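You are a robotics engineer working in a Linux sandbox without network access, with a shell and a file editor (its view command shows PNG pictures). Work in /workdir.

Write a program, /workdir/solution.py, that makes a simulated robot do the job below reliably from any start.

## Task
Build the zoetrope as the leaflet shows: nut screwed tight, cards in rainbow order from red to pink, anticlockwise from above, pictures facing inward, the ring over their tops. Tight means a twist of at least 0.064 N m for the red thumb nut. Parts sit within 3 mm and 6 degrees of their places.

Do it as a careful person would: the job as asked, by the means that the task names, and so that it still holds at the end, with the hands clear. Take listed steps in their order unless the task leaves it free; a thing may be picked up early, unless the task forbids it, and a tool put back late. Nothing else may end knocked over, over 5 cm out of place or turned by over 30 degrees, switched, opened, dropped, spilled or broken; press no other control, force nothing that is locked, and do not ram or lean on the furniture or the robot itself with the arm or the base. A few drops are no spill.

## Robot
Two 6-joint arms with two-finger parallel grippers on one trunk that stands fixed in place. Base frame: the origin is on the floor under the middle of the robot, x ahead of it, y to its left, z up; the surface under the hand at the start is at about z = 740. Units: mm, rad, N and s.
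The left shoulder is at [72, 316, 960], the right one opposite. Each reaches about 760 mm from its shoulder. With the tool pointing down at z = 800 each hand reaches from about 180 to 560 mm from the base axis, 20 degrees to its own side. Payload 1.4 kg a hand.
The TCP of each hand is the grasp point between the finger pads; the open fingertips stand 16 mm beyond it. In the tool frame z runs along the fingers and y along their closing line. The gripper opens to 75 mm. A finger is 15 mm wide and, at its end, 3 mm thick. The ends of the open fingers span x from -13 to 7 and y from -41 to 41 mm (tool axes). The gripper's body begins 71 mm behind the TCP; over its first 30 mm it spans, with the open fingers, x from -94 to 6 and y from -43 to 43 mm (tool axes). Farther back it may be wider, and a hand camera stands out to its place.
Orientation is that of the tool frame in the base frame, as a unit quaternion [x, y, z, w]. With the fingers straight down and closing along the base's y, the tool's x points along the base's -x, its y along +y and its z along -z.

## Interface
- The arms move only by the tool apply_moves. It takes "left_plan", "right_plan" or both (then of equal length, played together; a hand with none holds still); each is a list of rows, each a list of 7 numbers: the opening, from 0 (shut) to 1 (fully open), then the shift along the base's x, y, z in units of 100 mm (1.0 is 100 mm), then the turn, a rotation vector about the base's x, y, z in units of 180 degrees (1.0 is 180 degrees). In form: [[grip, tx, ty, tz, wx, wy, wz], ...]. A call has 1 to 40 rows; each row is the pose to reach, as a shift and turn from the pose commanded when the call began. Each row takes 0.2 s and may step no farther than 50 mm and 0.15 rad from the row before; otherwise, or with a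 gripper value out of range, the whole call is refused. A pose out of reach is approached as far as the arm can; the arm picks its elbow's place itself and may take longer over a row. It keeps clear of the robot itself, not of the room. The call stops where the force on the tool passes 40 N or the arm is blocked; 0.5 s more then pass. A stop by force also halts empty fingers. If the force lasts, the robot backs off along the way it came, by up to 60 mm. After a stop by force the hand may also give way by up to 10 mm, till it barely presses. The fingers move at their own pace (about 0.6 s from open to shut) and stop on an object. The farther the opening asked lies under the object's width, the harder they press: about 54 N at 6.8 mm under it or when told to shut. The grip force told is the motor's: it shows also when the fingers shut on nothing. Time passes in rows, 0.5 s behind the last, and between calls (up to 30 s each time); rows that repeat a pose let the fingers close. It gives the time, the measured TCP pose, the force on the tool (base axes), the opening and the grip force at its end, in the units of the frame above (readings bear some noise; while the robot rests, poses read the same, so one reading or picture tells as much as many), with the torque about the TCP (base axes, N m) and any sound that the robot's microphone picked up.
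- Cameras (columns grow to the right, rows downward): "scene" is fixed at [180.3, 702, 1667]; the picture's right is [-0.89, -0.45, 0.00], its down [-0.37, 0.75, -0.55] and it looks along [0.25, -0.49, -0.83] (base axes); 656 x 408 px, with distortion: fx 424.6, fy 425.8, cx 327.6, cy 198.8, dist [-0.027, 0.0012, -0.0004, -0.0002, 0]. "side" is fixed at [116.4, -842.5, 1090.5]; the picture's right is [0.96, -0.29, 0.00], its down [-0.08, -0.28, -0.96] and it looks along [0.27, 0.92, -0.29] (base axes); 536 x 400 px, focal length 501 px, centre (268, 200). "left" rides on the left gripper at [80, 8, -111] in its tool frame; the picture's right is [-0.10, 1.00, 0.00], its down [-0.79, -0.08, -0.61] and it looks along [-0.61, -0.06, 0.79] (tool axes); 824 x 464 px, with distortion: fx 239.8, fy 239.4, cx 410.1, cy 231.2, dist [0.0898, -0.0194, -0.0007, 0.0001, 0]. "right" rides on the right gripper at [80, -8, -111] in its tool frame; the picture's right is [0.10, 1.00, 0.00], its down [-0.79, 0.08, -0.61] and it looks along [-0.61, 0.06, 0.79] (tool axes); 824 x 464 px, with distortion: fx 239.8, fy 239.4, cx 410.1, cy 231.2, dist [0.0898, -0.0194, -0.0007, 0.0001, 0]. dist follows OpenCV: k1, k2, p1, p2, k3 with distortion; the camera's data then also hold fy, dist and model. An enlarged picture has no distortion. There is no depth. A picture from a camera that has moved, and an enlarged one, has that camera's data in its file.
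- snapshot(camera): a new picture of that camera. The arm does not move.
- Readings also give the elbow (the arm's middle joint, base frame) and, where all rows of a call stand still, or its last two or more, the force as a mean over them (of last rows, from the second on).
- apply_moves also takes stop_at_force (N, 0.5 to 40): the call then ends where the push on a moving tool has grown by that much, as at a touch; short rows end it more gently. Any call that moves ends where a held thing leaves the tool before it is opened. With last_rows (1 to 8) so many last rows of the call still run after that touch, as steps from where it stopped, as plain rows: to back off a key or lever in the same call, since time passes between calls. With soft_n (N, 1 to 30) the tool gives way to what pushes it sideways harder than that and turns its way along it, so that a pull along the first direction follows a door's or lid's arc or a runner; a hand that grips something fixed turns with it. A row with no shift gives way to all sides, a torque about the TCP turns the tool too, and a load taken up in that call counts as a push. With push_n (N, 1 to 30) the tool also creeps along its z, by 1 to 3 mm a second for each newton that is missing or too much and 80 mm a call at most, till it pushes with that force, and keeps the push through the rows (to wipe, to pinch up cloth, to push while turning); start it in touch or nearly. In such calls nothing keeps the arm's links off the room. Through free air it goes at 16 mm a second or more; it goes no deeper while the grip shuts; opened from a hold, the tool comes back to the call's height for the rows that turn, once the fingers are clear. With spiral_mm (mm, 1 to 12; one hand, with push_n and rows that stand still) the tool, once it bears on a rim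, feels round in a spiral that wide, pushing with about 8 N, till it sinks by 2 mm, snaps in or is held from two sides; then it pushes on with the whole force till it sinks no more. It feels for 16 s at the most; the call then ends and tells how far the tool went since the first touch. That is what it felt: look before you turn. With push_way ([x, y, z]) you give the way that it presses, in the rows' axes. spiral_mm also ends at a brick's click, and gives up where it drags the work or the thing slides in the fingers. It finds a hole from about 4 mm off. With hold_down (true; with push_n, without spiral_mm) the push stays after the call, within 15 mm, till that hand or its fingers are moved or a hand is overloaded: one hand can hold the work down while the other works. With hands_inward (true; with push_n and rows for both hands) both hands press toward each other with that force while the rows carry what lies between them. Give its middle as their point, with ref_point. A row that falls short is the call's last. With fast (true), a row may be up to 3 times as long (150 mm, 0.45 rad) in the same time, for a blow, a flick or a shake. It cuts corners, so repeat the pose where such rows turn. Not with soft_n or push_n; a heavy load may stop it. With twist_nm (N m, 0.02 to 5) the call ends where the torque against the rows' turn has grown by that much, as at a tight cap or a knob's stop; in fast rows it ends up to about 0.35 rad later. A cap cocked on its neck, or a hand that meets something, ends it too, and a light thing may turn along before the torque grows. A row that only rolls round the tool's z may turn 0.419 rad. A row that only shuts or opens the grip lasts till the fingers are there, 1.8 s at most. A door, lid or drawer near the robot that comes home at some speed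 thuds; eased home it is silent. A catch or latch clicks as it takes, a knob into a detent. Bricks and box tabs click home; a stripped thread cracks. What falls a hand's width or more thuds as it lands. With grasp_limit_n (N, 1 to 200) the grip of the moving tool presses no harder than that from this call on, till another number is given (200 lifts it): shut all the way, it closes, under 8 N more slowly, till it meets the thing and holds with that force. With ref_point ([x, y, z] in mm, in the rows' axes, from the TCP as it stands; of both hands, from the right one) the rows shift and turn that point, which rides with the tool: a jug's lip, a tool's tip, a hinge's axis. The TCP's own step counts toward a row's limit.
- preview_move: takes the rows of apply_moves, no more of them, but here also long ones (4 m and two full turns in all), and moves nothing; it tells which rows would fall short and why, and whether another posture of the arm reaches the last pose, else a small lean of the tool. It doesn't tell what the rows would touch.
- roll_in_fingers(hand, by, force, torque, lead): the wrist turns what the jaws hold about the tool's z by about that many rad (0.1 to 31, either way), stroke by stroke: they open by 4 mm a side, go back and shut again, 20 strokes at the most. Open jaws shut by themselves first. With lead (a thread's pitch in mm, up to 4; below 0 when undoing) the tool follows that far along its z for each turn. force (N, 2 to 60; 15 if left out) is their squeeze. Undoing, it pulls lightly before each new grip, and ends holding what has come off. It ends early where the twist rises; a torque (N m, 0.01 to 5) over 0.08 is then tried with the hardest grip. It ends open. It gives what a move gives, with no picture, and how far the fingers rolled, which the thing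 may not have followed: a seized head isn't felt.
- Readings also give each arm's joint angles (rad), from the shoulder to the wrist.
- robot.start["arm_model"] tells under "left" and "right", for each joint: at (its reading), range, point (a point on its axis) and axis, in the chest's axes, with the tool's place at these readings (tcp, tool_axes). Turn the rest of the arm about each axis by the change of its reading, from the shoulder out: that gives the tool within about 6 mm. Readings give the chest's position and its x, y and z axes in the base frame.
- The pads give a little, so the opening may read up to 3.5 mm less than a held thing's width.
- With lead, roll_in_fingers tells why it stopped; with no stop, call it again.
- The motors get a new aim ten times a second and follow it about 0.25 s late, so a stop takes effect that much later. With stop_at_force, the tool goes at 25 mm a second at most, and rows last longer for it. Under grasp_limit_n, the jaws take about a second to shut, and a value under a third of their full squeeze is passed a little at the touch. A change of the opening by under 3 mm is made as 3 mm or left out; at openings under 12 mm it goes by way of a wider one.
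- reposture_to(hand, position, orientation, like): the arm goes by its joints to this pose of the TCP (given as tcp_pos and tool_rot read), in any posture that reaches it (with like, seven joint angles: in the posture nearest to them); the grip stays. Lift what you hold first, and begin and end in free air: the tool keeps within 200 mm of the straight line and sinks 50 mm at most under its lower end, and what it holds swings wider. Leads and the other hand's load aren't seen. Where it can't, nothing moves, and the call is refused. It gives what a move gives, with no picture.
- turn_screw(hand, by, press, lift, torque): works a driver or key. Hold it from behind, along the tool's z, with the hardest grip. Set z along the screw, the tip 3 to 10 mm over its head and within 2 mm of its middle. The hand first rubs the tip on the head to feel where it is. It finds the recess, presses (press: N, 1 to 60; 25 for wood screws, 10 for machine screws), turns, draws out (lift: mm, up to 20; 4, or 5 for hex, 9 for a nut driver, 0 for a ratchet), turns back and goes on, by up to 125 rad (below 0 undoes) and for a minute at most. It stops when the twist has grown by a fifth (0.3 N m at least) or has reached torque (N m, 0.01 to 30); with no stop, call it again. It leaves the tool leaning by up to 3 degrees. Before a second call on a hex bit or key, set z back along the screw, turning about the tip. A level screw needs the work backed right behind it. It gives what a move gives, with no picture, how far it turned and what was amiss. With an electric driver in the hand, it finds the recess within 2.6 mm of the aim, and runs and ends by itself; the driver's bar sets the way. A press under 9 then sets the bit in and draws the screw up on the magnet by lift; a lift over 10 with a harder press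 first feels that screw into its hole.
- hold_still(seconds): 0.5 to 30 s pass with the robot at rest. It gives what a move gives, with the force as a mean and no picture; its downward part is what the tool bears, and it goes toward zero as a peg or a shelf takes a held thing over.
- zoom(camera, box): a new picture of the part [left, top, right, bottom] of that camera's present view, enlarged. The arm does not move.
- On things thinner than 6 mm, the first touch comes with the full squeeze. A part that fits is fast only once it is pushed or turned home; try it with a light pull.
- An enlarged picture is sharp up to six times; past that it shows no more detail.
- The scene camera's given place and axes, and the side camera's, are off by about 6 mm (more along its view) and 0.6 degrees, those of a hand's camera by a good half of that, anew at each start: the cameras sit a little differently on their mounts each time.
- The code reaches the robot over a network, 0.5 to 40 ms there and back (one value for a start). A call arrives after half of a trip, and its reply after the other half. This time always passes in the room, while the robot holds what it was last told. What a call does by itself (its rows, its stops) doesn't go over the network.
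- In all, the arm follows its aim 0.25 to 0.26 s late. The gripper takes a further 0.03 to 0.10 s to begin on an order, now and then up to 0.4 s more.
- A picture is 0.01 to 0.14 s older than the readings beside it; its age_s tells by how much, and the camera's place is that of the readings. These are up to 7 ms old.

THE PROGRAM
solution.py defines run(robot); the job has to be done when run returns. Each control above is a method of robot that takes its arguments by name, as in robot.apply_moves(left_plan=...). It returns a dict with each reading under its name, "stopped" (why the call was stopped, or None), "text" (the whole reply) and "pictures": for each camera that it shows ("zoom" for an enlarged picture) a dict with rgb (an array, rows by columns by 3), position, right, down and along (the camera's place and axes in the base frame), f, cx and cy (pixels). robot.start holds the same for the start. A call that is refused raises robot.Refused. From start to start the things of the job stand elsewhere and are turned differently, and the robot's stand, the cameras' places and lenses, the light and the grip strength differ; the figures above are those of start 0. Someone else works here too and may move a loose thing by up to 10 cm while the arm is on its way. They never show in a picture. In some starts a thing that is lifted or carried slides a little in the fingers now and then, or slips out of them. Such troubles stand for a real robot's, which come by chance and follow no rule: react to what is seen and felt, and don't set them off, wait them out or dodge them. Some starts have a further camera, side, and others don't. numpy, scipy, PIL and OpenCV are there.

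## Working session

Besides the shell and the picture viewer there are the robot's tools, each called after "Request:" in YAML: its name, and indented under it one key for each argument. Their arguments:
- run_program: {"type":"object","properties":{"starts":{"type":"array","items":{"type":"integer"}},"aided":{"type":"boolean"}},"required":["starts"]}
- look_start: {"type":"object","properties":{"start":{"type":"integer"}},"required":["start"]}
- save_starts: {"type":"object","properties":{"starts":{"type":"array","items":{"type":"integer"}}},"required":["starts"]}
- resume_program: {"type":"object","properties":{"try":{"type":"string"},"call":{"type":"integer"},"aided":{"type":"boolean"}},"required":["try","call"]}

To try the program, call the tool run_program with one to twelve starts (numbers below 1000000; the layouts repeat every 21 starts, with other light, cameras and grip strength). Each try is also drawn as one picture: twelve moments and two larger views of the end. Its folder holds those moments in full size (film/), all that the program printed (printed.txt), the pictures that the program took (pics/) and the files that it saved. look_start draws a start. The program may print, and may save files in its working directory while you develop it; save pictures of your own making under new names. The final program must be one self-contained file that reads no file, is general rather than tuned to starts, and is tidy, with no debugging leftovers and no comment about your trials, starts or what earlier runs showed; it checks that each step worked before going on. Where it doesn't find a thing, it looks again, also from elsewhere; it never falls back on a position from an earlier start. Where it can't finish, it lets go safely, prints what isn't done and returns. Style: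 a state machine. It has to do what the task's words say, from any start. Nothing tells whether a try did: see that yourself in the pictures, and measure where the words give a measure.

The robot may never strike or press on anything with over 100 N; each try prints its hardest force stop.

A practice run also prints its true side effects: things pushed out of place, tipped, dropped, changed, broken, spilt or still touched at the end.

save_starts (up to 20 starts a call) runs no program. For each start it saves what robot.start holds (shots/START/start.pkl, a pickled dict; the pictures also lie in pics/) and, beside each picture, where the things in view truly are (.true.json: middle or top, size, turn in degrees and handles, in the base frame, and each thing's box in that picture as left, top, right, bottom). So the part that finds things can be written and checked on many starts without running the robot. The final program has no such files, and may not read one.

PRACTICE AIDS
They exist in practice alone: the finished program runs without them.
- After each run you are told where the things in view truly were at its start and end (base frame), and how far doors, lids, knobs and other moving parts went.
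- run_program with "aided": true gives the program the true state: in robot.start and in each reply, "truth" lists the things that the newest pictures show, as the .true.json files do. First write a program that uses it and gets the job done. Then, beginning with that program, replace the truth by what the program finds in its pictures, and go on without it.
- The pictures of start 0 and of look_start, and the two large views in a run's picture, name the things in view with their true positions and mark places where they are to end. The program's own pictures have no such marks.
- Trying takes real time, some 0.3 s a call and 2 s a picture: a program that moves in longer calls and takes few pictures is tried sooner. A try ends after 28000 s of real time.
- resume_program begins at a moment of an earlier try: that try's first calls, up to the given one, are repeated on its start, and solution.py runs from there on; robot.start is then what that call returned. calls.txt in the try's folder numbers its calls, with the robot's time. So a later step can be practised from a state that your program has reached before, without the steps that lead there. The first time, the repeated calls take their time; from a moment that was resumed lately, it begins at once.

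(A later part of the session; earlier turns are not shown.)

View /workdir/tmp/m.png

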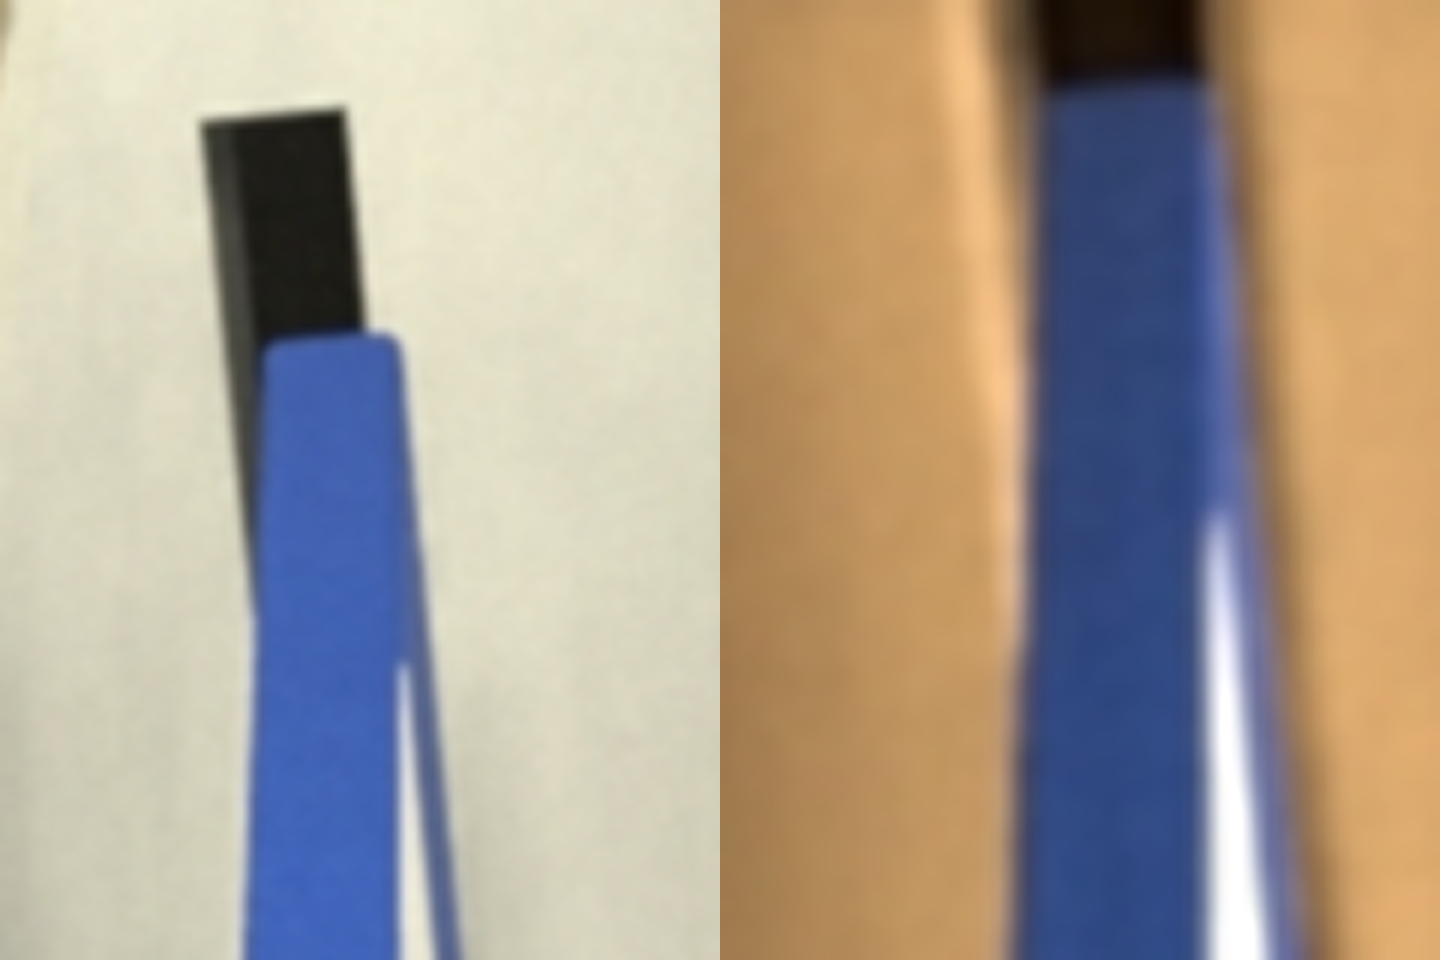

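```bash
cd /workdir && wc -l src/*.py dev/*.py && cat src/00_head.py src/10_arm.py
```

```text
  113 src/00_head.py
  285 src/10_arm.py
  239 src/20_picture.py
  101 src/25_shapes.py
   79 src/30_chart.py
  142 src/40_calibration.py
   80 src/50_bench.py
   44 dev/base.py
    9 dev/build.py
   78 dev/common.py
   14 dev/e1.py
   33 dev/e10.py
   19 dev/e11.py
   16 dev/e12.py
   18 dev/e13.py
   16 dev/e14.py
   19 dev/e15.py
   13 dev/e16.py
   22 dev/e17.py
   30 dev/e2.py
   22 dev/e3.py
   20 dev/e4.py
   15 dev/e5.py
   51 dev/e6.py
   30 dev/e7.py
   35 dev/e8.py
   19 dev/e9.py
   43 dev/kin.py
   35 dev/kin_core.py
   22 dev/models.py
   56 dev/off.py
   11 dev/ps.py
   60 dev/rec.py
   16 dev/sheet.py
   95 dev/vis.py
 1900 total
"""Builds the zoetrope of the leaflet with two soft arms and their hand cameras.

The program surveys the table, calibrates both arms on what it sees, and then runs a
state machine through the leaflet's steps. Every pick and every fit is aimed by a
close look and checked afterwards. Units are mm, rad and N, in the base frame.
"""
import itertools
import math

import cv2
import numpy as np
from scipy.spatial import ConvexHull

DEG = math.pi / 180
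TABLE = 740.0
UP = np.array([0.0, 0.0, 1.0])


class Trouble(Exception):
    """A step did not work out."""


# ---------------------------------------------------------------- rigid motions

def turn(vector):
    """Rotation matrix of a rotation vector."""
    return cv2.Rodrigues(np.array(vector, float))[0]


def turn_vector(matrix):
    """Rotation vector of a rotation matrix."""
    axis = np.array([matrix[2, 1] - matrix[1, 2], matrix[0, 2] - matrix[2, 0],
                     matrix[1, 0] - matrix[0, 1]]) / 2
    sine, cosine = np.linalg.norm(axis), (np.trace(matrix) - 1) / 2
    if sine < 1e-4 and cosine < 0:
        return cv2.Rodrigues(np.array(matrix))[0].ravel()
    return axis * (math.atan2(sine, cosine) / sine) if sine > 1e-12 else axis


def frame(position=(0, 0, 0), rotation=None):
    """4 x 4 pose from a position and a rotation matrix."""
    pose = np.eye(4)
    pose[:3, 3] = position
    if rotation is not None:
        pose[:3, :3] = rotation
    return pose


def upright(x, y, z=TABLE, yaw=0.0):
    return frame((x, y, z), turn((0, 0, yaw)))


def inverse(pose):
    return frame(-pose[:3, :3].T @ pose[:3, 3], pose[:3, :3].T)


def carry(pose, points):
    """Points given in a frame, as seen from outside it."""
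    return np.asarray(points, float) @ pose[:3, :3].T + pose[:3, 3]


def shifted(pose, shift):
    return frame(shift) @ pose


def raised(pose, height):
    return shifted(pose, height * UP)


def nudge(step):
    """Pose of a small motion given as shift and rotation vector."""
    return frame(step[:3], turn(step[3:6]))


def into_frame(pose):
    """Matrix that turns a small motion of a frame into one of a frame at `pose` within it."""
    rotation, skew = pose[:3, :3].T, np.cross(np.eye(3), pose[:3, 3])
    return np.block([[rotation, -rotation @ skew], [np.zeros((3, 3)), rotation]])


def difference(start, end):
    """Shift and rotation vector from one pose to another, in the outer axes."""
    return np.r_[end[:3, 3] - start[:3, 3], turn_vector(end[:3, :3] @ start[:3, :3].T)]


def blend(start, end, share):
    step = difference(start, end) * share
    return frame(start[:3, 3] + step[:3], turn(step[3:]) @ start[:3, :3])


def heading(vector):
    return math.atan2(vector[1], vector[0])


def wrap(angle, period=2 * math.pi):
    return (angle + period / 2) % period - period / 2


def apart(a, b):
    """Level distance between two points."""
    return math.hypot(a[0] - b[0], a[1] - b[1])


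def lean(pose):
    """Angle between a frame's z and the vertical."""
    return math.acos(min(1.0, pose[2, 2]))


def tool_axes(facing, tilt=0.0, roll=0.0):
    """Fingers down with the camera looking along `facing`, tips tilted that way, then rolled."""
    return turn((0, 0, facing)) @ turn((0, -tilt, 0)) @ turn((0, 0, roll)) @ np.diag([-1.0, 1, -1])


# ---------------------------------------------------------------- the hand's shape

TIP = 16.0
PAD_X = -1.0
FULL_OPENING = 75.0


class Hull:
    """A convex solid that tells how far points are outside it."""

    def __init__(self, corners):
        self.corners = np.array(corners, float)
        self.planes = np.unique(ConvexHull(self.corners).equations.round(4), axis=0)

    def distance(self, points):
        return (points @ self.planes[:, :-1].T + self.planes[:, -1]).max(-1)


def box_corners(*spans):
    return np.array(list(itertools.product(*spans)), float)


def finger_corners(opening):
    """Corner sets of the tips and roots of both fingers, in the tool frame."""
    sections = [(TIP, -7.1, 2.9), (-11.2, -30.0, 7.8), (-58.0, -70.0, 28.0)]
    levels = [box_corners((back, 5.5), (opening / 2, opening / 2 + thick), (z,))
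              for z, back, thick in sections]
    return [np.vstack(levels[i:i + 2]) * (1, side, 1) for side in (-1, 1) for i in (0, 1)]


def body_corners(opening):
    wide = max(45.0, opening / 2 + 30)
    return box_corners((-94, 7), (-wide, wide), (-101, -57))


def hand_solids(opening):
    """The hand as convex solids: fingers, body, wrist, camera and its bar."""
    rest = [box_corners((-90, 0), (-45, 45), (-260, -100)),
            box_corners((62, 108), (-24, 24), (-140, -96)),
            box_corners((0, 70), (-14, 14), (-130, -108))]
    return [Hull(c) for c in finger_corners(opening) + [body_corners(opening)] + rest]


# ---------------------------------------------------------------- one arm

JOINTS = [0, 1, 3, 4, 5, 6]
LEAST_ELBOW = 0.5
# Spread of the calibration terms: joint zeros, mount shift and turn, sag, camera turn, tool shift.
FAULT_SPREAD = np.r_[[2 * DEG] * 6, [8.0] * 3, [1 * DEG] * 3, [0.5 * DEG] * 3,
                     [0.35 * DEG] * 3, [1.0] * 3]
USUAL_SAG = np.array([0.2, 0.6, 0.5]) * DEG


def quaternion_matrix(quaternion):
    x, y, z, w = np.array(quaternion, float) / np.linalg.norm(quaternion)
    skew = np.array([[0, -z, y], [z, 0, -x], [-y, x, 0]])
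    return np.eye(3) + 2 * w * skew + 2 * skew @ skew


def nearest_rotation(matrix):
    u, _, vt = np.linalg.svd(np.array(matrix, float))
    return u @ vt


class Arm:
    """Kinematics, calibration, motion and camera of one arm.

    `chain` gives poses as the robot reads them, `tool` where the fingers truly are.
    """

    def __init__(self, robot, name):
        self.robot, self.name = robot, name
        model, chest = robot.start["arm_model"][name], np.array(robot.start["chest position"])
        self.zero = np.array(model["at"])[JOINTS]
        self.limits = np.array(model["range"])[JOINTS] + (0.03, -0.03)
        self.limits[2, 0] = LEAST_ELBOW
        self.pivots = np.array(model["point"])[JOINTS] + chest
        self.axes = np.array(model["axis"])[JOINTS]
        self.axes /= np.linalg.norm(self.axes, axis=1)[:, None]
        self.home = frame(model["tcp"] + chest, nearest_rotation(model["tool_axes"]).T)
        self.base = self.pivots[0]
        self.side = math.copysign(1, self.base[1])
        self.faults = np.zeros(len(FAULT_SPREAD))
        self.read(robot.start)
        self.aim, self.grip = self.joints.copy(), self.opening
        self.lens = Picture(robot.start["pictures"][name])
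        self.mount = inverse(self.chain(self.joints)[0]) @ self.lens.read_pose
        self.camera_shift = np.zeros(3)
        self.load, self.hold, self.parked = None, None, False
        self.table_tone = np.array([0.1, 0.24, 4.9])

    # -- kinematics

    def chain(self, joints):
        """Tool pose, joint axes and joint points of the ideal arm."""
        pose, axes, pivots = np.eye(4), [], []
        for axis, pivot, angle in zip(self.axes, self.pivots, joints - self.zero):
            axes.append(pose[:3, :3] @ axis)
            pivots.append(carry(pose, pivot))
            rotation = turn(axis * angle)
            pose = pose @ frame(pivot - rotation @ pivot, rotation)
        return pose @ self.home, np.array(axes), np.array(pivots)

    def tool(self, joints, faults=None):
        """True tool pose at these joint readings."""
        faults = self.faults if faults is None else faults
        pivots = self.chain(joints)[2]
        outward = pivots[1, :2] - self.base[:2]
        levers = (pivots[5, :2] - pivots[1:4, :2]) @ outward / np.linalg.norm(outward)
        bent = joints + faults[:6] + np.r_[0, (USUAL_SAG + faults[12:15]) * levers / 400, 0, 0]
        mounting = frame(self.base) @ nudge(faults[6:12]) @ frame(-self.base)
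        return mounting @ self.chain(bent)[0] @ frame(faults[18:21])

    def camera_in_tool(self, faults=None):
        faults = self.faults if faults is None else faults
        return frame(TIP * UP, turn(faults[15:18])) @ shifted(self.mount, self.camera_shift - TIP * UP)

    def solve(self, pose, seed=None, as_read=False):
        """Joint readings that bring the tool to a pose, or None where it is out of reach."""
        joints = self.first_guess(pose) if seed is None else seed.copy()
        weights = np.array([1, 1, 1, 200, 200, 200.0])
        low, high = (-np.inf, np.inf) if as_read else self.limits.T
        last = np.inf
        for count in range(30):
            ideal, axes, pivots = self.chain(joints)
            error = difference(ideal if as_read else self.tool(joints), pose) * weights
            size = np.linalg.norm(error)
            if size < 0.02:
                return joints
            if count > 5 and size > 0.9 * last:
                break
            last = size
            jacobian = np.vstack([np.cross(axes, ideal[:3, 3] - pivots).T, axes.T]) * weights[:, None]
            step = np.linalg.solve(jacobian.T @ jacobian + 9 * np.eye(6), jacobian.T @ error)
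            joints = np.clip(joints + step * min(1, 0.5 / np.abs(step).max()), low, high)
        return joints if as_read else None

    def first_guess(self, pose):
        wrist = carry(pose, (-44, 0, -200))
        joints = np.array([heading(wrist - self.base) * self.axes[0, 2], 0.6, 1.3, 1.0, math.pi / 2, 0])
        ideal, axes, _ = self.chain(joints)
        rest = ideal[:3, :3].T @ pose[:3, :3]
        roll = math.atan2(rest[1, 0] - rest[0, 1], rest[0, 0] + rest[1, 1])
        joints[5] = np.clip(roll * np.sign(axes[5] @ ideal[:3, 2]), -2, 2)
        return joints

    def bearing(self, point):
        return heading(np.asarray(point)[:2] - self.base[:2])

    def distance(self, point):
        return apart(point, self.base)

    def polar(self, bearing, radius, z, tilt=0.0, roll=0.0, swivel=0.0):
        """A tool pose given round the arm's base; `swivel` turns the tilted tool about the vertical."""
        position = (self.base[0] + radius * math.cos(bearing), self.base[1] + radius * math.sin(bearing), z)
        return frame(position, tool_axes(bearing + swivel, tilt, roll))

    # -- readings

    def read(self, reply):
        name = self.name
        pose = frame(reply[name + "_tcp_pos"], quaternion_matrix(reply[name + "_tool_rot"]))
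        self.joints = self.solve(pose, np.array(reply[name + "_joint angles"])[JOINTS], as_read=True)
        self.opening = reply[name + "_opening"]
        self.reply = reply

    @property
    def pose(self):
        return self.tool(self.joints)

    @property
    def aimed(self):
        return self.tool(self.aim)

    # -- motion

    def play(self, path, grip=None, **options):
        """Runs through joint readings, one a row. Tells why it was stopped, if it was."""
        self.grip = self.grip if grip is None else grip
        for first in range(0, len(path), 40):
            part, origin = path[first:first + 40], self.chain(self.aim)[0]
            steps = [difference(origin, self.chain(joints)[0]) for joints in part]
            rows = [[min(1.0, self.grip / FULL_OPENING), *(s[:3] / 100), *(s[3:] / math.pi)] for s in steps]
            reply = self.robot.apply_moves(**{self.name + "_plan": np.array(rows).tolist()}, **options)
            self.read(reply)
            self.aim = (self.joints if reply["stopped"] else part[-1]).copy()
            if reply["stopped"]:
                return reply["stopped"]
        return None

    def paced(self, along, length, angle, pace):
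        """Rows along a path from share 0 to 1, eased at both ends; `pace` is in mm a row."""
        count = max(1, math.ceil(1.3 * max(length / pace, angle / min(0.12, pace / 100))))
        while True:
            times = np.arange(1, count + 1) / count
            path = [along(t - 0.3 * math.sin(2 * math.pi * t) / (2 * math.pi)) for t in times]
            poses = [self.chain(joints)[0] for joints in [self.aim] + path]
            steps = np.array([difference(a, b) for a, b in zip(poses, poses[1:])])
            if np.linalg.norm(steps[:, :3], axis=1).max() < 48 and np.linalg.norm(steps[:, 3:], axis=1).max() < 0.145:
                return path
            count = math.ceil(count * 1.2)

    def line(self, goal, pace):
        """Rows of a straight move from the aimed pose."""
        start, last = self.aimed, [self.aim]

        def along(share):
            last[0] = self.solve(blend(start, goal, share), last[0])
            if last[0] is None:
                raise Trouble(f"the {self.name} arm cannot reach along its way")
            return last[0]

        step = difference(start, goal)
        return self.paced(along, np.linalg.norm(step[:3]), np.linalg.norm(step[3:]), pace)

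    def move(self, goal, pace=15.0, grip=None, **options):
        return self.play(self.line(goal, pace), grip, **options)

    def move_by(self, shift, pace=8.0, grip=None, **options):
        return self.move(shifted(self.aimed, shift), pace, grip, **options)

    def steer(self, goal, pace=8.0, **options):
        """Moves so that the tool itself, which trails its aim, comes to a pose."""
        step, aimed = difference(self.pose, goal), self.aimed
        return self.move(frame(aimed[:3, 3] + step[:3], turn(step[3:]) @ aimed[:3, :3]), pace, **options)

    def settle(self, goal, within=0.6):
        for _ in range(3):
            step = difference(self.pose, goal)
            if np.linalg.norm(step[:3]) < within and np.linalg.norm(step[3:]) < within * DEG:
                return
            self.steer(goal)

    def drawn_in(self, pose, seed=None):
        """Joint readings for a pose, drawn toward the base as far as the reach demands."""
        inward = np.r_[self.base[:2] - pose[:2, 3], 0] / self.distance(pose[:3, 3])
        for pull in range(0, 260, 15):
            joints = self.solve(shifted(pose, pull * inward), seed)
            if joints is not None:
                return joints
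        return seed

    def above(self, joints, height):
        pose = self.tool(joints)
        return self.drawn_in(raised(pose, max(0.0, height - pose[2, 3])), joints)

    def through(self, stations, pace=38.0):
        """Rows from the aimed joint readings by way of others."""
        stations = np.array([self.aim] + stations)
        poses = [self.chain(joints)[0] for joints in stations]
        steps = np.array([difference(a, b) for a, b in zip(poses, poses[1:])])
        rows = np.maximum(np.linalg.norm(steps[:, :3], axis=1) / pace, np.linalg.norm(steps[:, 3:], axis=1) / 0.14)
        marks = np.r_[0, np.cumsum(rows + 1e-6)]

        def along(share):
            return np.array([np.interp(share * marks[-1], marks, column) for column in stations.T])

        return self.paced(along, marks[-1] * pace, 0.0, pace)

    def set_grip(self, opening, **options):
        return self.play([self.aim], opening, **options)

    # -- camera

    def snapshot(self):
        return self.placed(self.robot.snapshot(camera=self.name)["pictures"][self.name])

    def close_up(self, points):
        """An enlarged picture that holds these points."""
        seen = carry(inverse(self.pose @ self.camera_in_tool()), points)
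        pixels = self.lens.pixels(seen)
        size = np.array([self.lens.width, self.lens.height], float)
        half = size / 2 * np.clip((np.ptp(pixels, axis=0) / size).max(), 1 / 6, 0.8)
        middle = np.clip((pixels.min(0) + pixels.max(0)) / 2, half, size - half)
        box = [int(v) for v in np.r_[middle - half, middle + half].round()]
        return self.placed(self.robot.zoom(camera=self.name, box=box)["pictures"]["zoom"])

    def placed(self, data):
        picture = Picture(data)
        picture.arm, picture.opening = self, self.opening
        picture.joints = self.solve(picture.read_pose @ inverse(self.mount), self.joints, as_read=True)
        picture.locate()
        return picture
```

```bash
cd /workdir && cat src/20_picture.py src/25_shapes.py
```

```text
# ---------------------------------------------------------------- pictures and edges

# Ways in which the colour changes when an outline is crossed outward. Weights that sum
# to zero act on logarithms, so shadows and colour casts do not show in them.
LIGHTER = np.array([1, 1, 1]) / 3
WARMER = np.array([1.0, 0, -1])
LESS_RED = np.array([-1.0, 1, 0])
WIDEST_VIEW = 1.8


class Picture:
    """A picture from a hand camera, with its lens and its pose."""

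    def __init__(self, data):
        self.image = cv2.GaussianBlur(data["rgb"].astype(np.float32), (0, 0), 0.7)
        self.height, self.width = self.image.shape[:2]
        self.read_pose = frame(data["position"], nearest_rotation([data[k] for k in ("right", "down", "along")]).T)
        self.focal = np.array([data["f"], data.get("fy", data["f"])])
        self.centre = np.array([data["cx"], data["cy"]]) - 0.5
        self.distortion = data.get("dist", [0] * 5)

    def locate(self):
        """Works out the true pose and what the hand hides, by the arm's present calibration."""
        in_tool = self.arm.camera_in_tool()
        self.tool = self.arm.tool(self.joints)
        self.pose = self.tool @ in_tool
        self.blind = []
        for corners in finger_corners(self.opening) + [body_corners(self.opening)]:
            seen = carry(inverse(in_tool), corners)
            self.blind.append(Hull(seen[:, :2] / seen[:, 2:]))

    def pixels(self, seen):
        """Pixel positions of points in the camera's frame."""
        depth = np.maximum(seen[..., 2], 1.0)
        x, y = seen[..., 0] / depth, seen[..., 1] / depth
        k1, k2, p1, p2, k3 = self.distortion
        r2 = x * x + y * y
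        capped = np.minimum(r2, WIDEST_VIEW ** 2)
        gain = 1 + capped * (k1 + capped * (k2 + capped * k3))
        bent = [x * gain + 2 * p1 * x * y + p2 * (r2 + 2 * x * x), y * gain + p1 * (r2 + 2 * y * y) + 2 * p2 * x * y]
        return np.stack(bent, -1) * self.focal + self.centre

    def pixel_of(self, point):
        return self.pixels(carry(inverse(self.pose), point))

    def on_table(self, pixel, z=TABLE + 8):
        """The point at a height that shows at a pixel."""
        slopes = np.zeros(2)
        for _ in range(20):
            slopes += (pixel - self.pixels(np.r_[slopes, 1] * 100)) / self.focal * 0.8
        ray = self.pose[:3, :3] @ np.r_[slopes, 1]
        return self.pose[:3, 3] + ray * (z - self.pose[2, 3]) / min(ray[2], -0.05)

    def shows(self, seen, margin=0.015):
        """Which points in the camera's frame are in the picture and not behind the hand."""
        slopes = seen[..., :2] / np.maximum(seen[..., 2:], 1.0)
        pixels = self.pixels(seen)
        shown = (seen[..., 2] > 20) & (np.linalg.norm(slopes, axis=-1) < WIDEST_VIEW)
        shown &= ((pixels > 3) & (pixels < (self.width - 4, self.height - 4))).all(-1)
        for hull in self.blind if margin is not None else []:
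            shown &= hull.distance(slopes) > margin
        return shown

    def sample(self, pixels):
        grid = pixels.reshape(len(pixels), -1, 2).astype(np.float32)
        colours = cv2.remap(self.image, grid, None, cv2.INTER_LINEAR, borderMode=cv2.BORDER_REPLICATE)
        return colours.reshape(*pixels.shape[:-1], 3)

    def colours(self, points):
        """Logarithmic colours at points of the room, and which of them are in view."""
        seen = carry(inverse(self.pose), points)
        return np.log(self.sample(self.pixels(seen)) + 6), self.shows(seen)

    def edge_offsets(self, pixels, normals, change, reach):
        """Distance to the best edge along each normal, and that edge's strength."""
        places = np.arange(-reach - 1.5, reach + 1.51, 0.5)
        across = pixels[:, None] + places[None, :, None] * normals[:, None]
        along = (normals[:, ::-1] * (1, -1))[:, None]
        profile = sum(self.sample(across + k * along) for k in (-1, 0, 1)) / 3
        if abs(change.sum()) < 1e-6:
            signal = np.log(profile + 10) @ change
        else:
            signal = profile @ change
            signal /= np.abs(signal).max(1, keepdims=True) + 10
        slope, places = (signal[:, 3:] - signal[:, :-3]) / 1.5, (places[3:] + places[:-3]) / 2
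        before, peak, after = slope[:, :-2], slope[:, 1:-1], slope[:, 2:]
        strength = np.where((peak >= before) & (peak >= after), peak, 0)
        offsets = places[1:-1] + 0.25 * (before - after) / np.minimum(before - 2 * peak + after, -1e-9)
        best = np.arange(len(pixels)), np.argmax(strength * np.exp(-0.5 * (places[1:-1] / (1.2 * reach)) ** 2), 1)
        return offsets[best], strength[best]


class Outline:
    """Points on an edge of a thing, their tangents, a point on the inner side, and the colour change."""

    def __init__(self, points, tangents, inner, change):
        self.points, self.change = np.array(points, float), change
        self.tangents = np.broadcast_to(np.array(tangents, float), self.points.shape)
        self.inner = np.broadcast_to(np.array(inner, float), self.points.shape)

    def only(self, keep):
        return Outline(self.points[keep], self.tangents[keep], self.inner[keep], self.change)


def joined(outlines):
    parts = [np.vstack([getattr(o, key) for o in outlines]) for key in ("points", "tangents", "inner")]
    return Outline(*parts, outlines[0].change)


def segment(start, end, count, inner, change, margin=0.1):
    start, end = np.array(start, float), np.array(end, float)
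    shares = np.linspace(margin, 1 - margin, count)[:, None] if count > 1 else np.array([[0.5]])
    return Outline(start + shares * (end - start), (end - start) / np.linalg.norm(end - start), inner, change)


def ring_points(radius, z, count, phase=0.0):
    angles = phase + (np.arange(count) + 0.5) * 2 * math.pi / count
    return np.c_[radius * np.cos(angles), radius * np.sin(angles), np.broadcast_to(z, count)]


def circle(radius, z, count, change):
    points = ring_points(radius, z, count)
    return Outline(points, np.cross(UP, points) / radius, (0, 0, z), change)


def turned(profile, eye, count, change):
    """Contour of a turned shape. Its profile runs up the outside, as corners (radius, z)."""
    profile, parts = np.array(profile, float), []
    spokes = ring_points(1, 0, count, heading(eye))
    runs = np.diff(profile, axis=0)
    normals = [run[1] * spokes - run[0] * UP for run in runs / np.linalg.norm(runs, axis=1)[:, None]]
    for (radius, z), before, after in zip(profile[1:], normals, normals[1:]):
        points = radius * spokes + z * UP
        on_contour = ((eye - points) * before).sum(1) * ((eye - points) * after).sum(1) < 0
        parts.append(Outline(points, np.cross(UP, spokes), points - before - after, change).only(on_contour))
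    return joined(parts)


def flanks(radius, low, high, eye, count, change):
    """The two straight sides of an upright cylinder."""
    opening = math.acos(min(0.9, radius / math.hypot(*eye[:2])))
    sides = radius * np.array([(math.cos(a), math.sin(a), 0) for a in heading(eye) + np.array([-opening, opening])])
    return joined([segment(side + low * UP, side + high * UP, count, (0, 0, low), change) for side in sides])


def box_contour(size, eye, counts, change, odd_face=None):
    """Contour of a box that stands on the origin, leaving out a face of another colour."""
    half = np.array(size) / 2
    middle, parts = half * UP, []
    faces = {(axis, side): side * half[axis] * np.eye(3)[axis] for axis in range(3) for side in (-1, 1)}
    shown = [(axis, side) for axis, side in faces
             if side * (eye - middle)[axis] > half[axis] and (axis, side) != odd_face]
    for face, other in itertools.product(shown, faces):
        if other not in shown and other[0] != face[0]:
            axis = 3 - face[0] - other[0]
            point, run = middle + faces[face] + faces[other], faces[axis, 1]
            parts.append(segment(point - run, point + run, counts[axis], middle + faces[face], change,
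                                 0.05 if half[axis] > 5 else 0.35))
    return joined(parts)


class Sighting:
    """Points of one thing, and the lines in one picture on which they were seen."""

    def __init__(self, picture, points, targets, normals, expected=0):
        self.picture, self.expected = picture, expected
        self.points, self.targets, self.normals = points, targets, normals

    @classmethod
    def of_edges(cls, picture, in_camera, outlines, reach, margin=0.015):
        found, expected = [(np.zeros((0, 3)), np.zeros((0, 2)), np.zeros((0, 2)))], 0
        for outline in outlines(inverse(in_camera)[:3, 3]):
            outline = outline.only(picture.shows(carry(in_camera, outline.points), margin))
            if not len(outline.points):
                continue
            expected += len(outline.points)
            pixels, ahead, inner = (picture.pixels(carry(in_camera, p)) for p in (
                outline.points, outline.points + 0.2 * outline.tangents, outline.inner))
            normals = (ahead - pixels)[:, ::-1] * (1, -1)
            normals /= np.linalg.norm(normals, axis=1)[:, None] + 1e-9
            normals *= np.sign(((pixels - inner) * normals).sum(1))[:, None]
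            offsets, strength = picture.edge_offsets(pixels, normals, outline.change, reach)
            keep = strength > 0.018
            found.append((outline.points[keep], (pixels + offsets[:, None] * normals)[keep], normals[keep]))
        return cls(picture, *(np.vstack(part) for part in zip(*found)), expected)

    @classmethod
    def of_middle(cls, picture, pixel):
        return cls(picture, np.array([8 * UP] * 2), np.array([pixel] * 2), np.eye(2))

    def misses(self, in_camera, shift=0.0):
        return ((self.picture.pixels(carry(in_camera, self.points) + shift) - self.targets) * self.normals).sum(1)

    def normal_equations(self, in_camera, tolerance):
        """Robust least squares for a small motion of the thing in its own frame."""
        misses = self.misses(in_camera)
        slopes = np.stack([self.misses(in_camera, 0.05 * in_camera[:3, k]) - misses for k in range(3)], 1) / 0.05
        jacobian = np.c_[slopes, np.cross(self.points, slopes)]
        weights = 1 / (1 + (misses / tolerance) ** 2) ** 2 / (1 + len(misses) / 30) / max(0.4, tolerance / 2) ** 2
        return jacobian.T @ (jacobian * weights[:, None]), jacobian.T @ (misses * weights)

    def hits(self, in_camera, within):
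        return int((np.abs(self.misses(in_camera)) < within).sum())


class Fit:
    """Pose of a thing by its edges, from a guess that is good to `spread` along the thing's axes.

    The edges are first sought within `reach` mm. `share` is the part of them that was met.
    """

    def __init__(self, picture, guess, outlines, spread, reach, margin=0.015, camera=None, pivot=(0, 0, 0)):
        in_camera = inverse(picture.pose if camera is None else camera) @ guess
        middle = np.vstack([outline.points for outline in outlines(inverse(in_camera)[:3, 3])]).mean(0)
        scale = picture.focal[0] / np.linalg.norm(carry(in_camera, middle))
        scaled = into_frame(frame(pivot)) / np.array(spread, float)[:, None]
        prior, step = scaled.T @ scaled, np.zeros(6)
        for pixels in np.geomspace(max(3.0, reach * scale), 2.5, 5):
            sighting = Sighting.of_edges(picture, in_camera @ nudge(step), outlines, pixels, margin)
            for tolerance in (pixels, pixels / 2, pixels / 3):
                matrix, vector = sighting.normal_equations(in_camera @ nudge(step), tolerance)
                step = step - np.linalg.solve(matrix + prior, vector + prior @ step)
        self.pose, self.step = guess @ nudge(step), step
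        self.share = sighting.hits(in_camera @ nudge(step), max(1.2, 0.3 * scale)) / max(8, sighting.expected)


def finger_outlines(opening):
    """Contour of both fingers as their own camera sees them."""
    parts = []
    for side in (-1, 1):
        def at(x, thick, z):
            return x, side * (opening / 2 + thick), z
        runs = [(at(5.44, 0.6, TIP), at(5.44, 2.2, TIP), 3), (at(5.44, 2.78, TIP), at(5.37, 7.67, -11.2), 10),
                (at(5.37, 7.67, -11.2), at(5.45, 21.73, -45), 8), (at(4.5, 0, TIP), at(-6, 0, 15.9), 5),
                (at(-7.05, 0, 15.87), at(-30.3, 0.52, -12), 10)]
        parts += [segment(a, b, count, at(0, 2, -5), LIGHTER) for a, b, count in runs]
    return lambda eye: [joined(parts)]


# ---------------------------------------------------------------- the parts' shapes
# Each part's frame has its origin under its middle and z up.

SLOT_APOTHEM, SLOT_LENGTH, SLOT_WIDTH, DISC_TOP = 67.1, 46.6, 3.2, 17.9
RACK_SIZE = (270.0, 50.0, 18.0)
CARD_WIDTH, CARD_THICKNESS, CARD_HEIGHT = 46.0, 2.5, 85.0


def stand_outlines(eye):
    return [turned([(0, 0), (60.8, 0), (62, 1.2), (62, 12.4), (60.8, 13.6), (14, 28)], eye, 48, -WARMER)]


def turntable_outlines(eye):
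    return [turned([(0, 0), (76, 0), (77, 1), (77, 16.8), (75.9, 17.9), (0, 17.9)], eye, 48, WARMER)]


def slot_pose(index):
    """A slot's mouth in the turntable's frame, with x pointing outward."""
    return upright(0, 0, DISC_TOP, index * math.pi / 4) @ frame((SLOT_APOTHEM, 0, 0))


def slot_outlines(indices):
    corners = np.array([(-1, -1, 0), (1, -1, 0), (1, 1, 0), (-1, 1, 0)]) * (SLOT_WIDTH / 2, SLOT_LENGTH / 2, 0)
    outline = joined([segment(*carry(slot_pose(index), corners[[i, i - 1]]), (6, 1)[i % 2], slot_pose(index)[:3, 3],
                              LIGHTER) for index in indices for i in range(4)])
    return lambda eye: [outline]


def ring_outlines(eye):
    return [turned([(68, 0), (79, 0), (79.5, 0.5), (79.5, 15), (78.5, 16), (59.5, 16), (58.6, 15.1), (58.6, 0),
                    (68, 0)], eye, 48, LIGHTER)]


def collar_outlines(eye):
    return [turned([(0, 0), (10.1, 0), (10.75, 0.65), (10.75, 11.35), (10.1, 12), (0, 12)], eye, 24, -WARMER)]


def nut_outlines(eye):
    return [turned([(0, 4.7), (13.35, 4.7), (13.35, 12.9), (12.65, 14), (0, 14)], eye, 64, LESS_RED)]


def rack_outlines(eye):
    return [box_contour(RACK_SIZE, eye, (16, 4, 2), -WARMER)]


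def lathe(*profile):
    """Points on a turned shape, given its corners as (radius, z)."""
    points = []
    for start, end in zip(profile, profile[1:]):
        for radius, z in np.linspace(start, end, 2 + int(math.dist(start, end) / 8)):
            points.append(ring_points(radius, z, max(6, int(radius))))
    return np.vstack(points)


def slab(length, width, height):
    """Points on the top and the sides of a box that stands on the origin."""
    spans = [np.linspace(low, high, 2 + int((high - low) / 8))
             for low, high in ((-length / 2, length / 2), (-width / 2, width / 2), (0, height))]
    points = box_corners(*spans)
    return points[(np.abs(points) >= np.array([length / 2, width / 2, height]) - 0.01).any(1)]


class Kind:
    """How a kind of thing looks and how it is held.

    `floor` is the height to which the fingertips go, `width` what they close on, `squeeze` in N.
    """

    def __init__(self, material, radii, outlines, surface, width, floor, squeeze):
        self.material, (self.inner, self.outer) = material, radii
        self.outlines, self.surface = outlines, surface
        self.width, self.floor, self.squeeze = width, floor, squeeze
        self.height = surface[:, 2].max()
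        self.corners = (box_corners(*zip(surface.min(0), surface.max(0))) if outlines in (None, rack_outlines) else
                        np.vstack([ring_points(1.04 * self.outer, z, 12) for z in (0, self.height)]))


KINDS = {
    "stand": Kind("wood", (0, 62), stand_outlines,
                  lathe((62, 0), (62, 13), (14, 28), (14, 38), (4, 38), (4, 115)), 8, 70, 200),
    "turntable": Kind("white", (0, 77), turntable_outlines,
                      lathe((77, 0), (77, 18), (16, 18), (16, 40), (4, 40)), 32, 22, 200),
    "ring": Kind("black", (58, 80), ring_outlines, lathe((58, 0), (58, 16), (80, 16), (80, 0)), 21, 3, 200),
    "collar": Kind("brass", (3, 11), collar_outlines, lathe((11, 0), (11, 12), (4, 12)), 22, 3, 200),
    "nut": Kind("red", (0, 14), nut_outlines, lathe((9, 0), (14, 4), (14, 14), (3, 14)), 28, 4, 200),
    "rack": Kind("wood", (0, 137), rack_outlines, slab(*RACK_SIZE), 50, 4, 200),
    "card": Kind(None, (0, 23), None, slab(CARD_WIDTH, CARD_THICKNESS, CARD_HEIGHT), 2.5, 65, 200),
}


class Thing:
    def __init__(self, name, pose):
        self.name, self.kind, self.pose = name, KINDS[name], pose

    @property
    def place(self):
        return self.pose[:3, 3]

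    @property
    def surface(self):
        return carry(self.pose, self.kind.surface)
```

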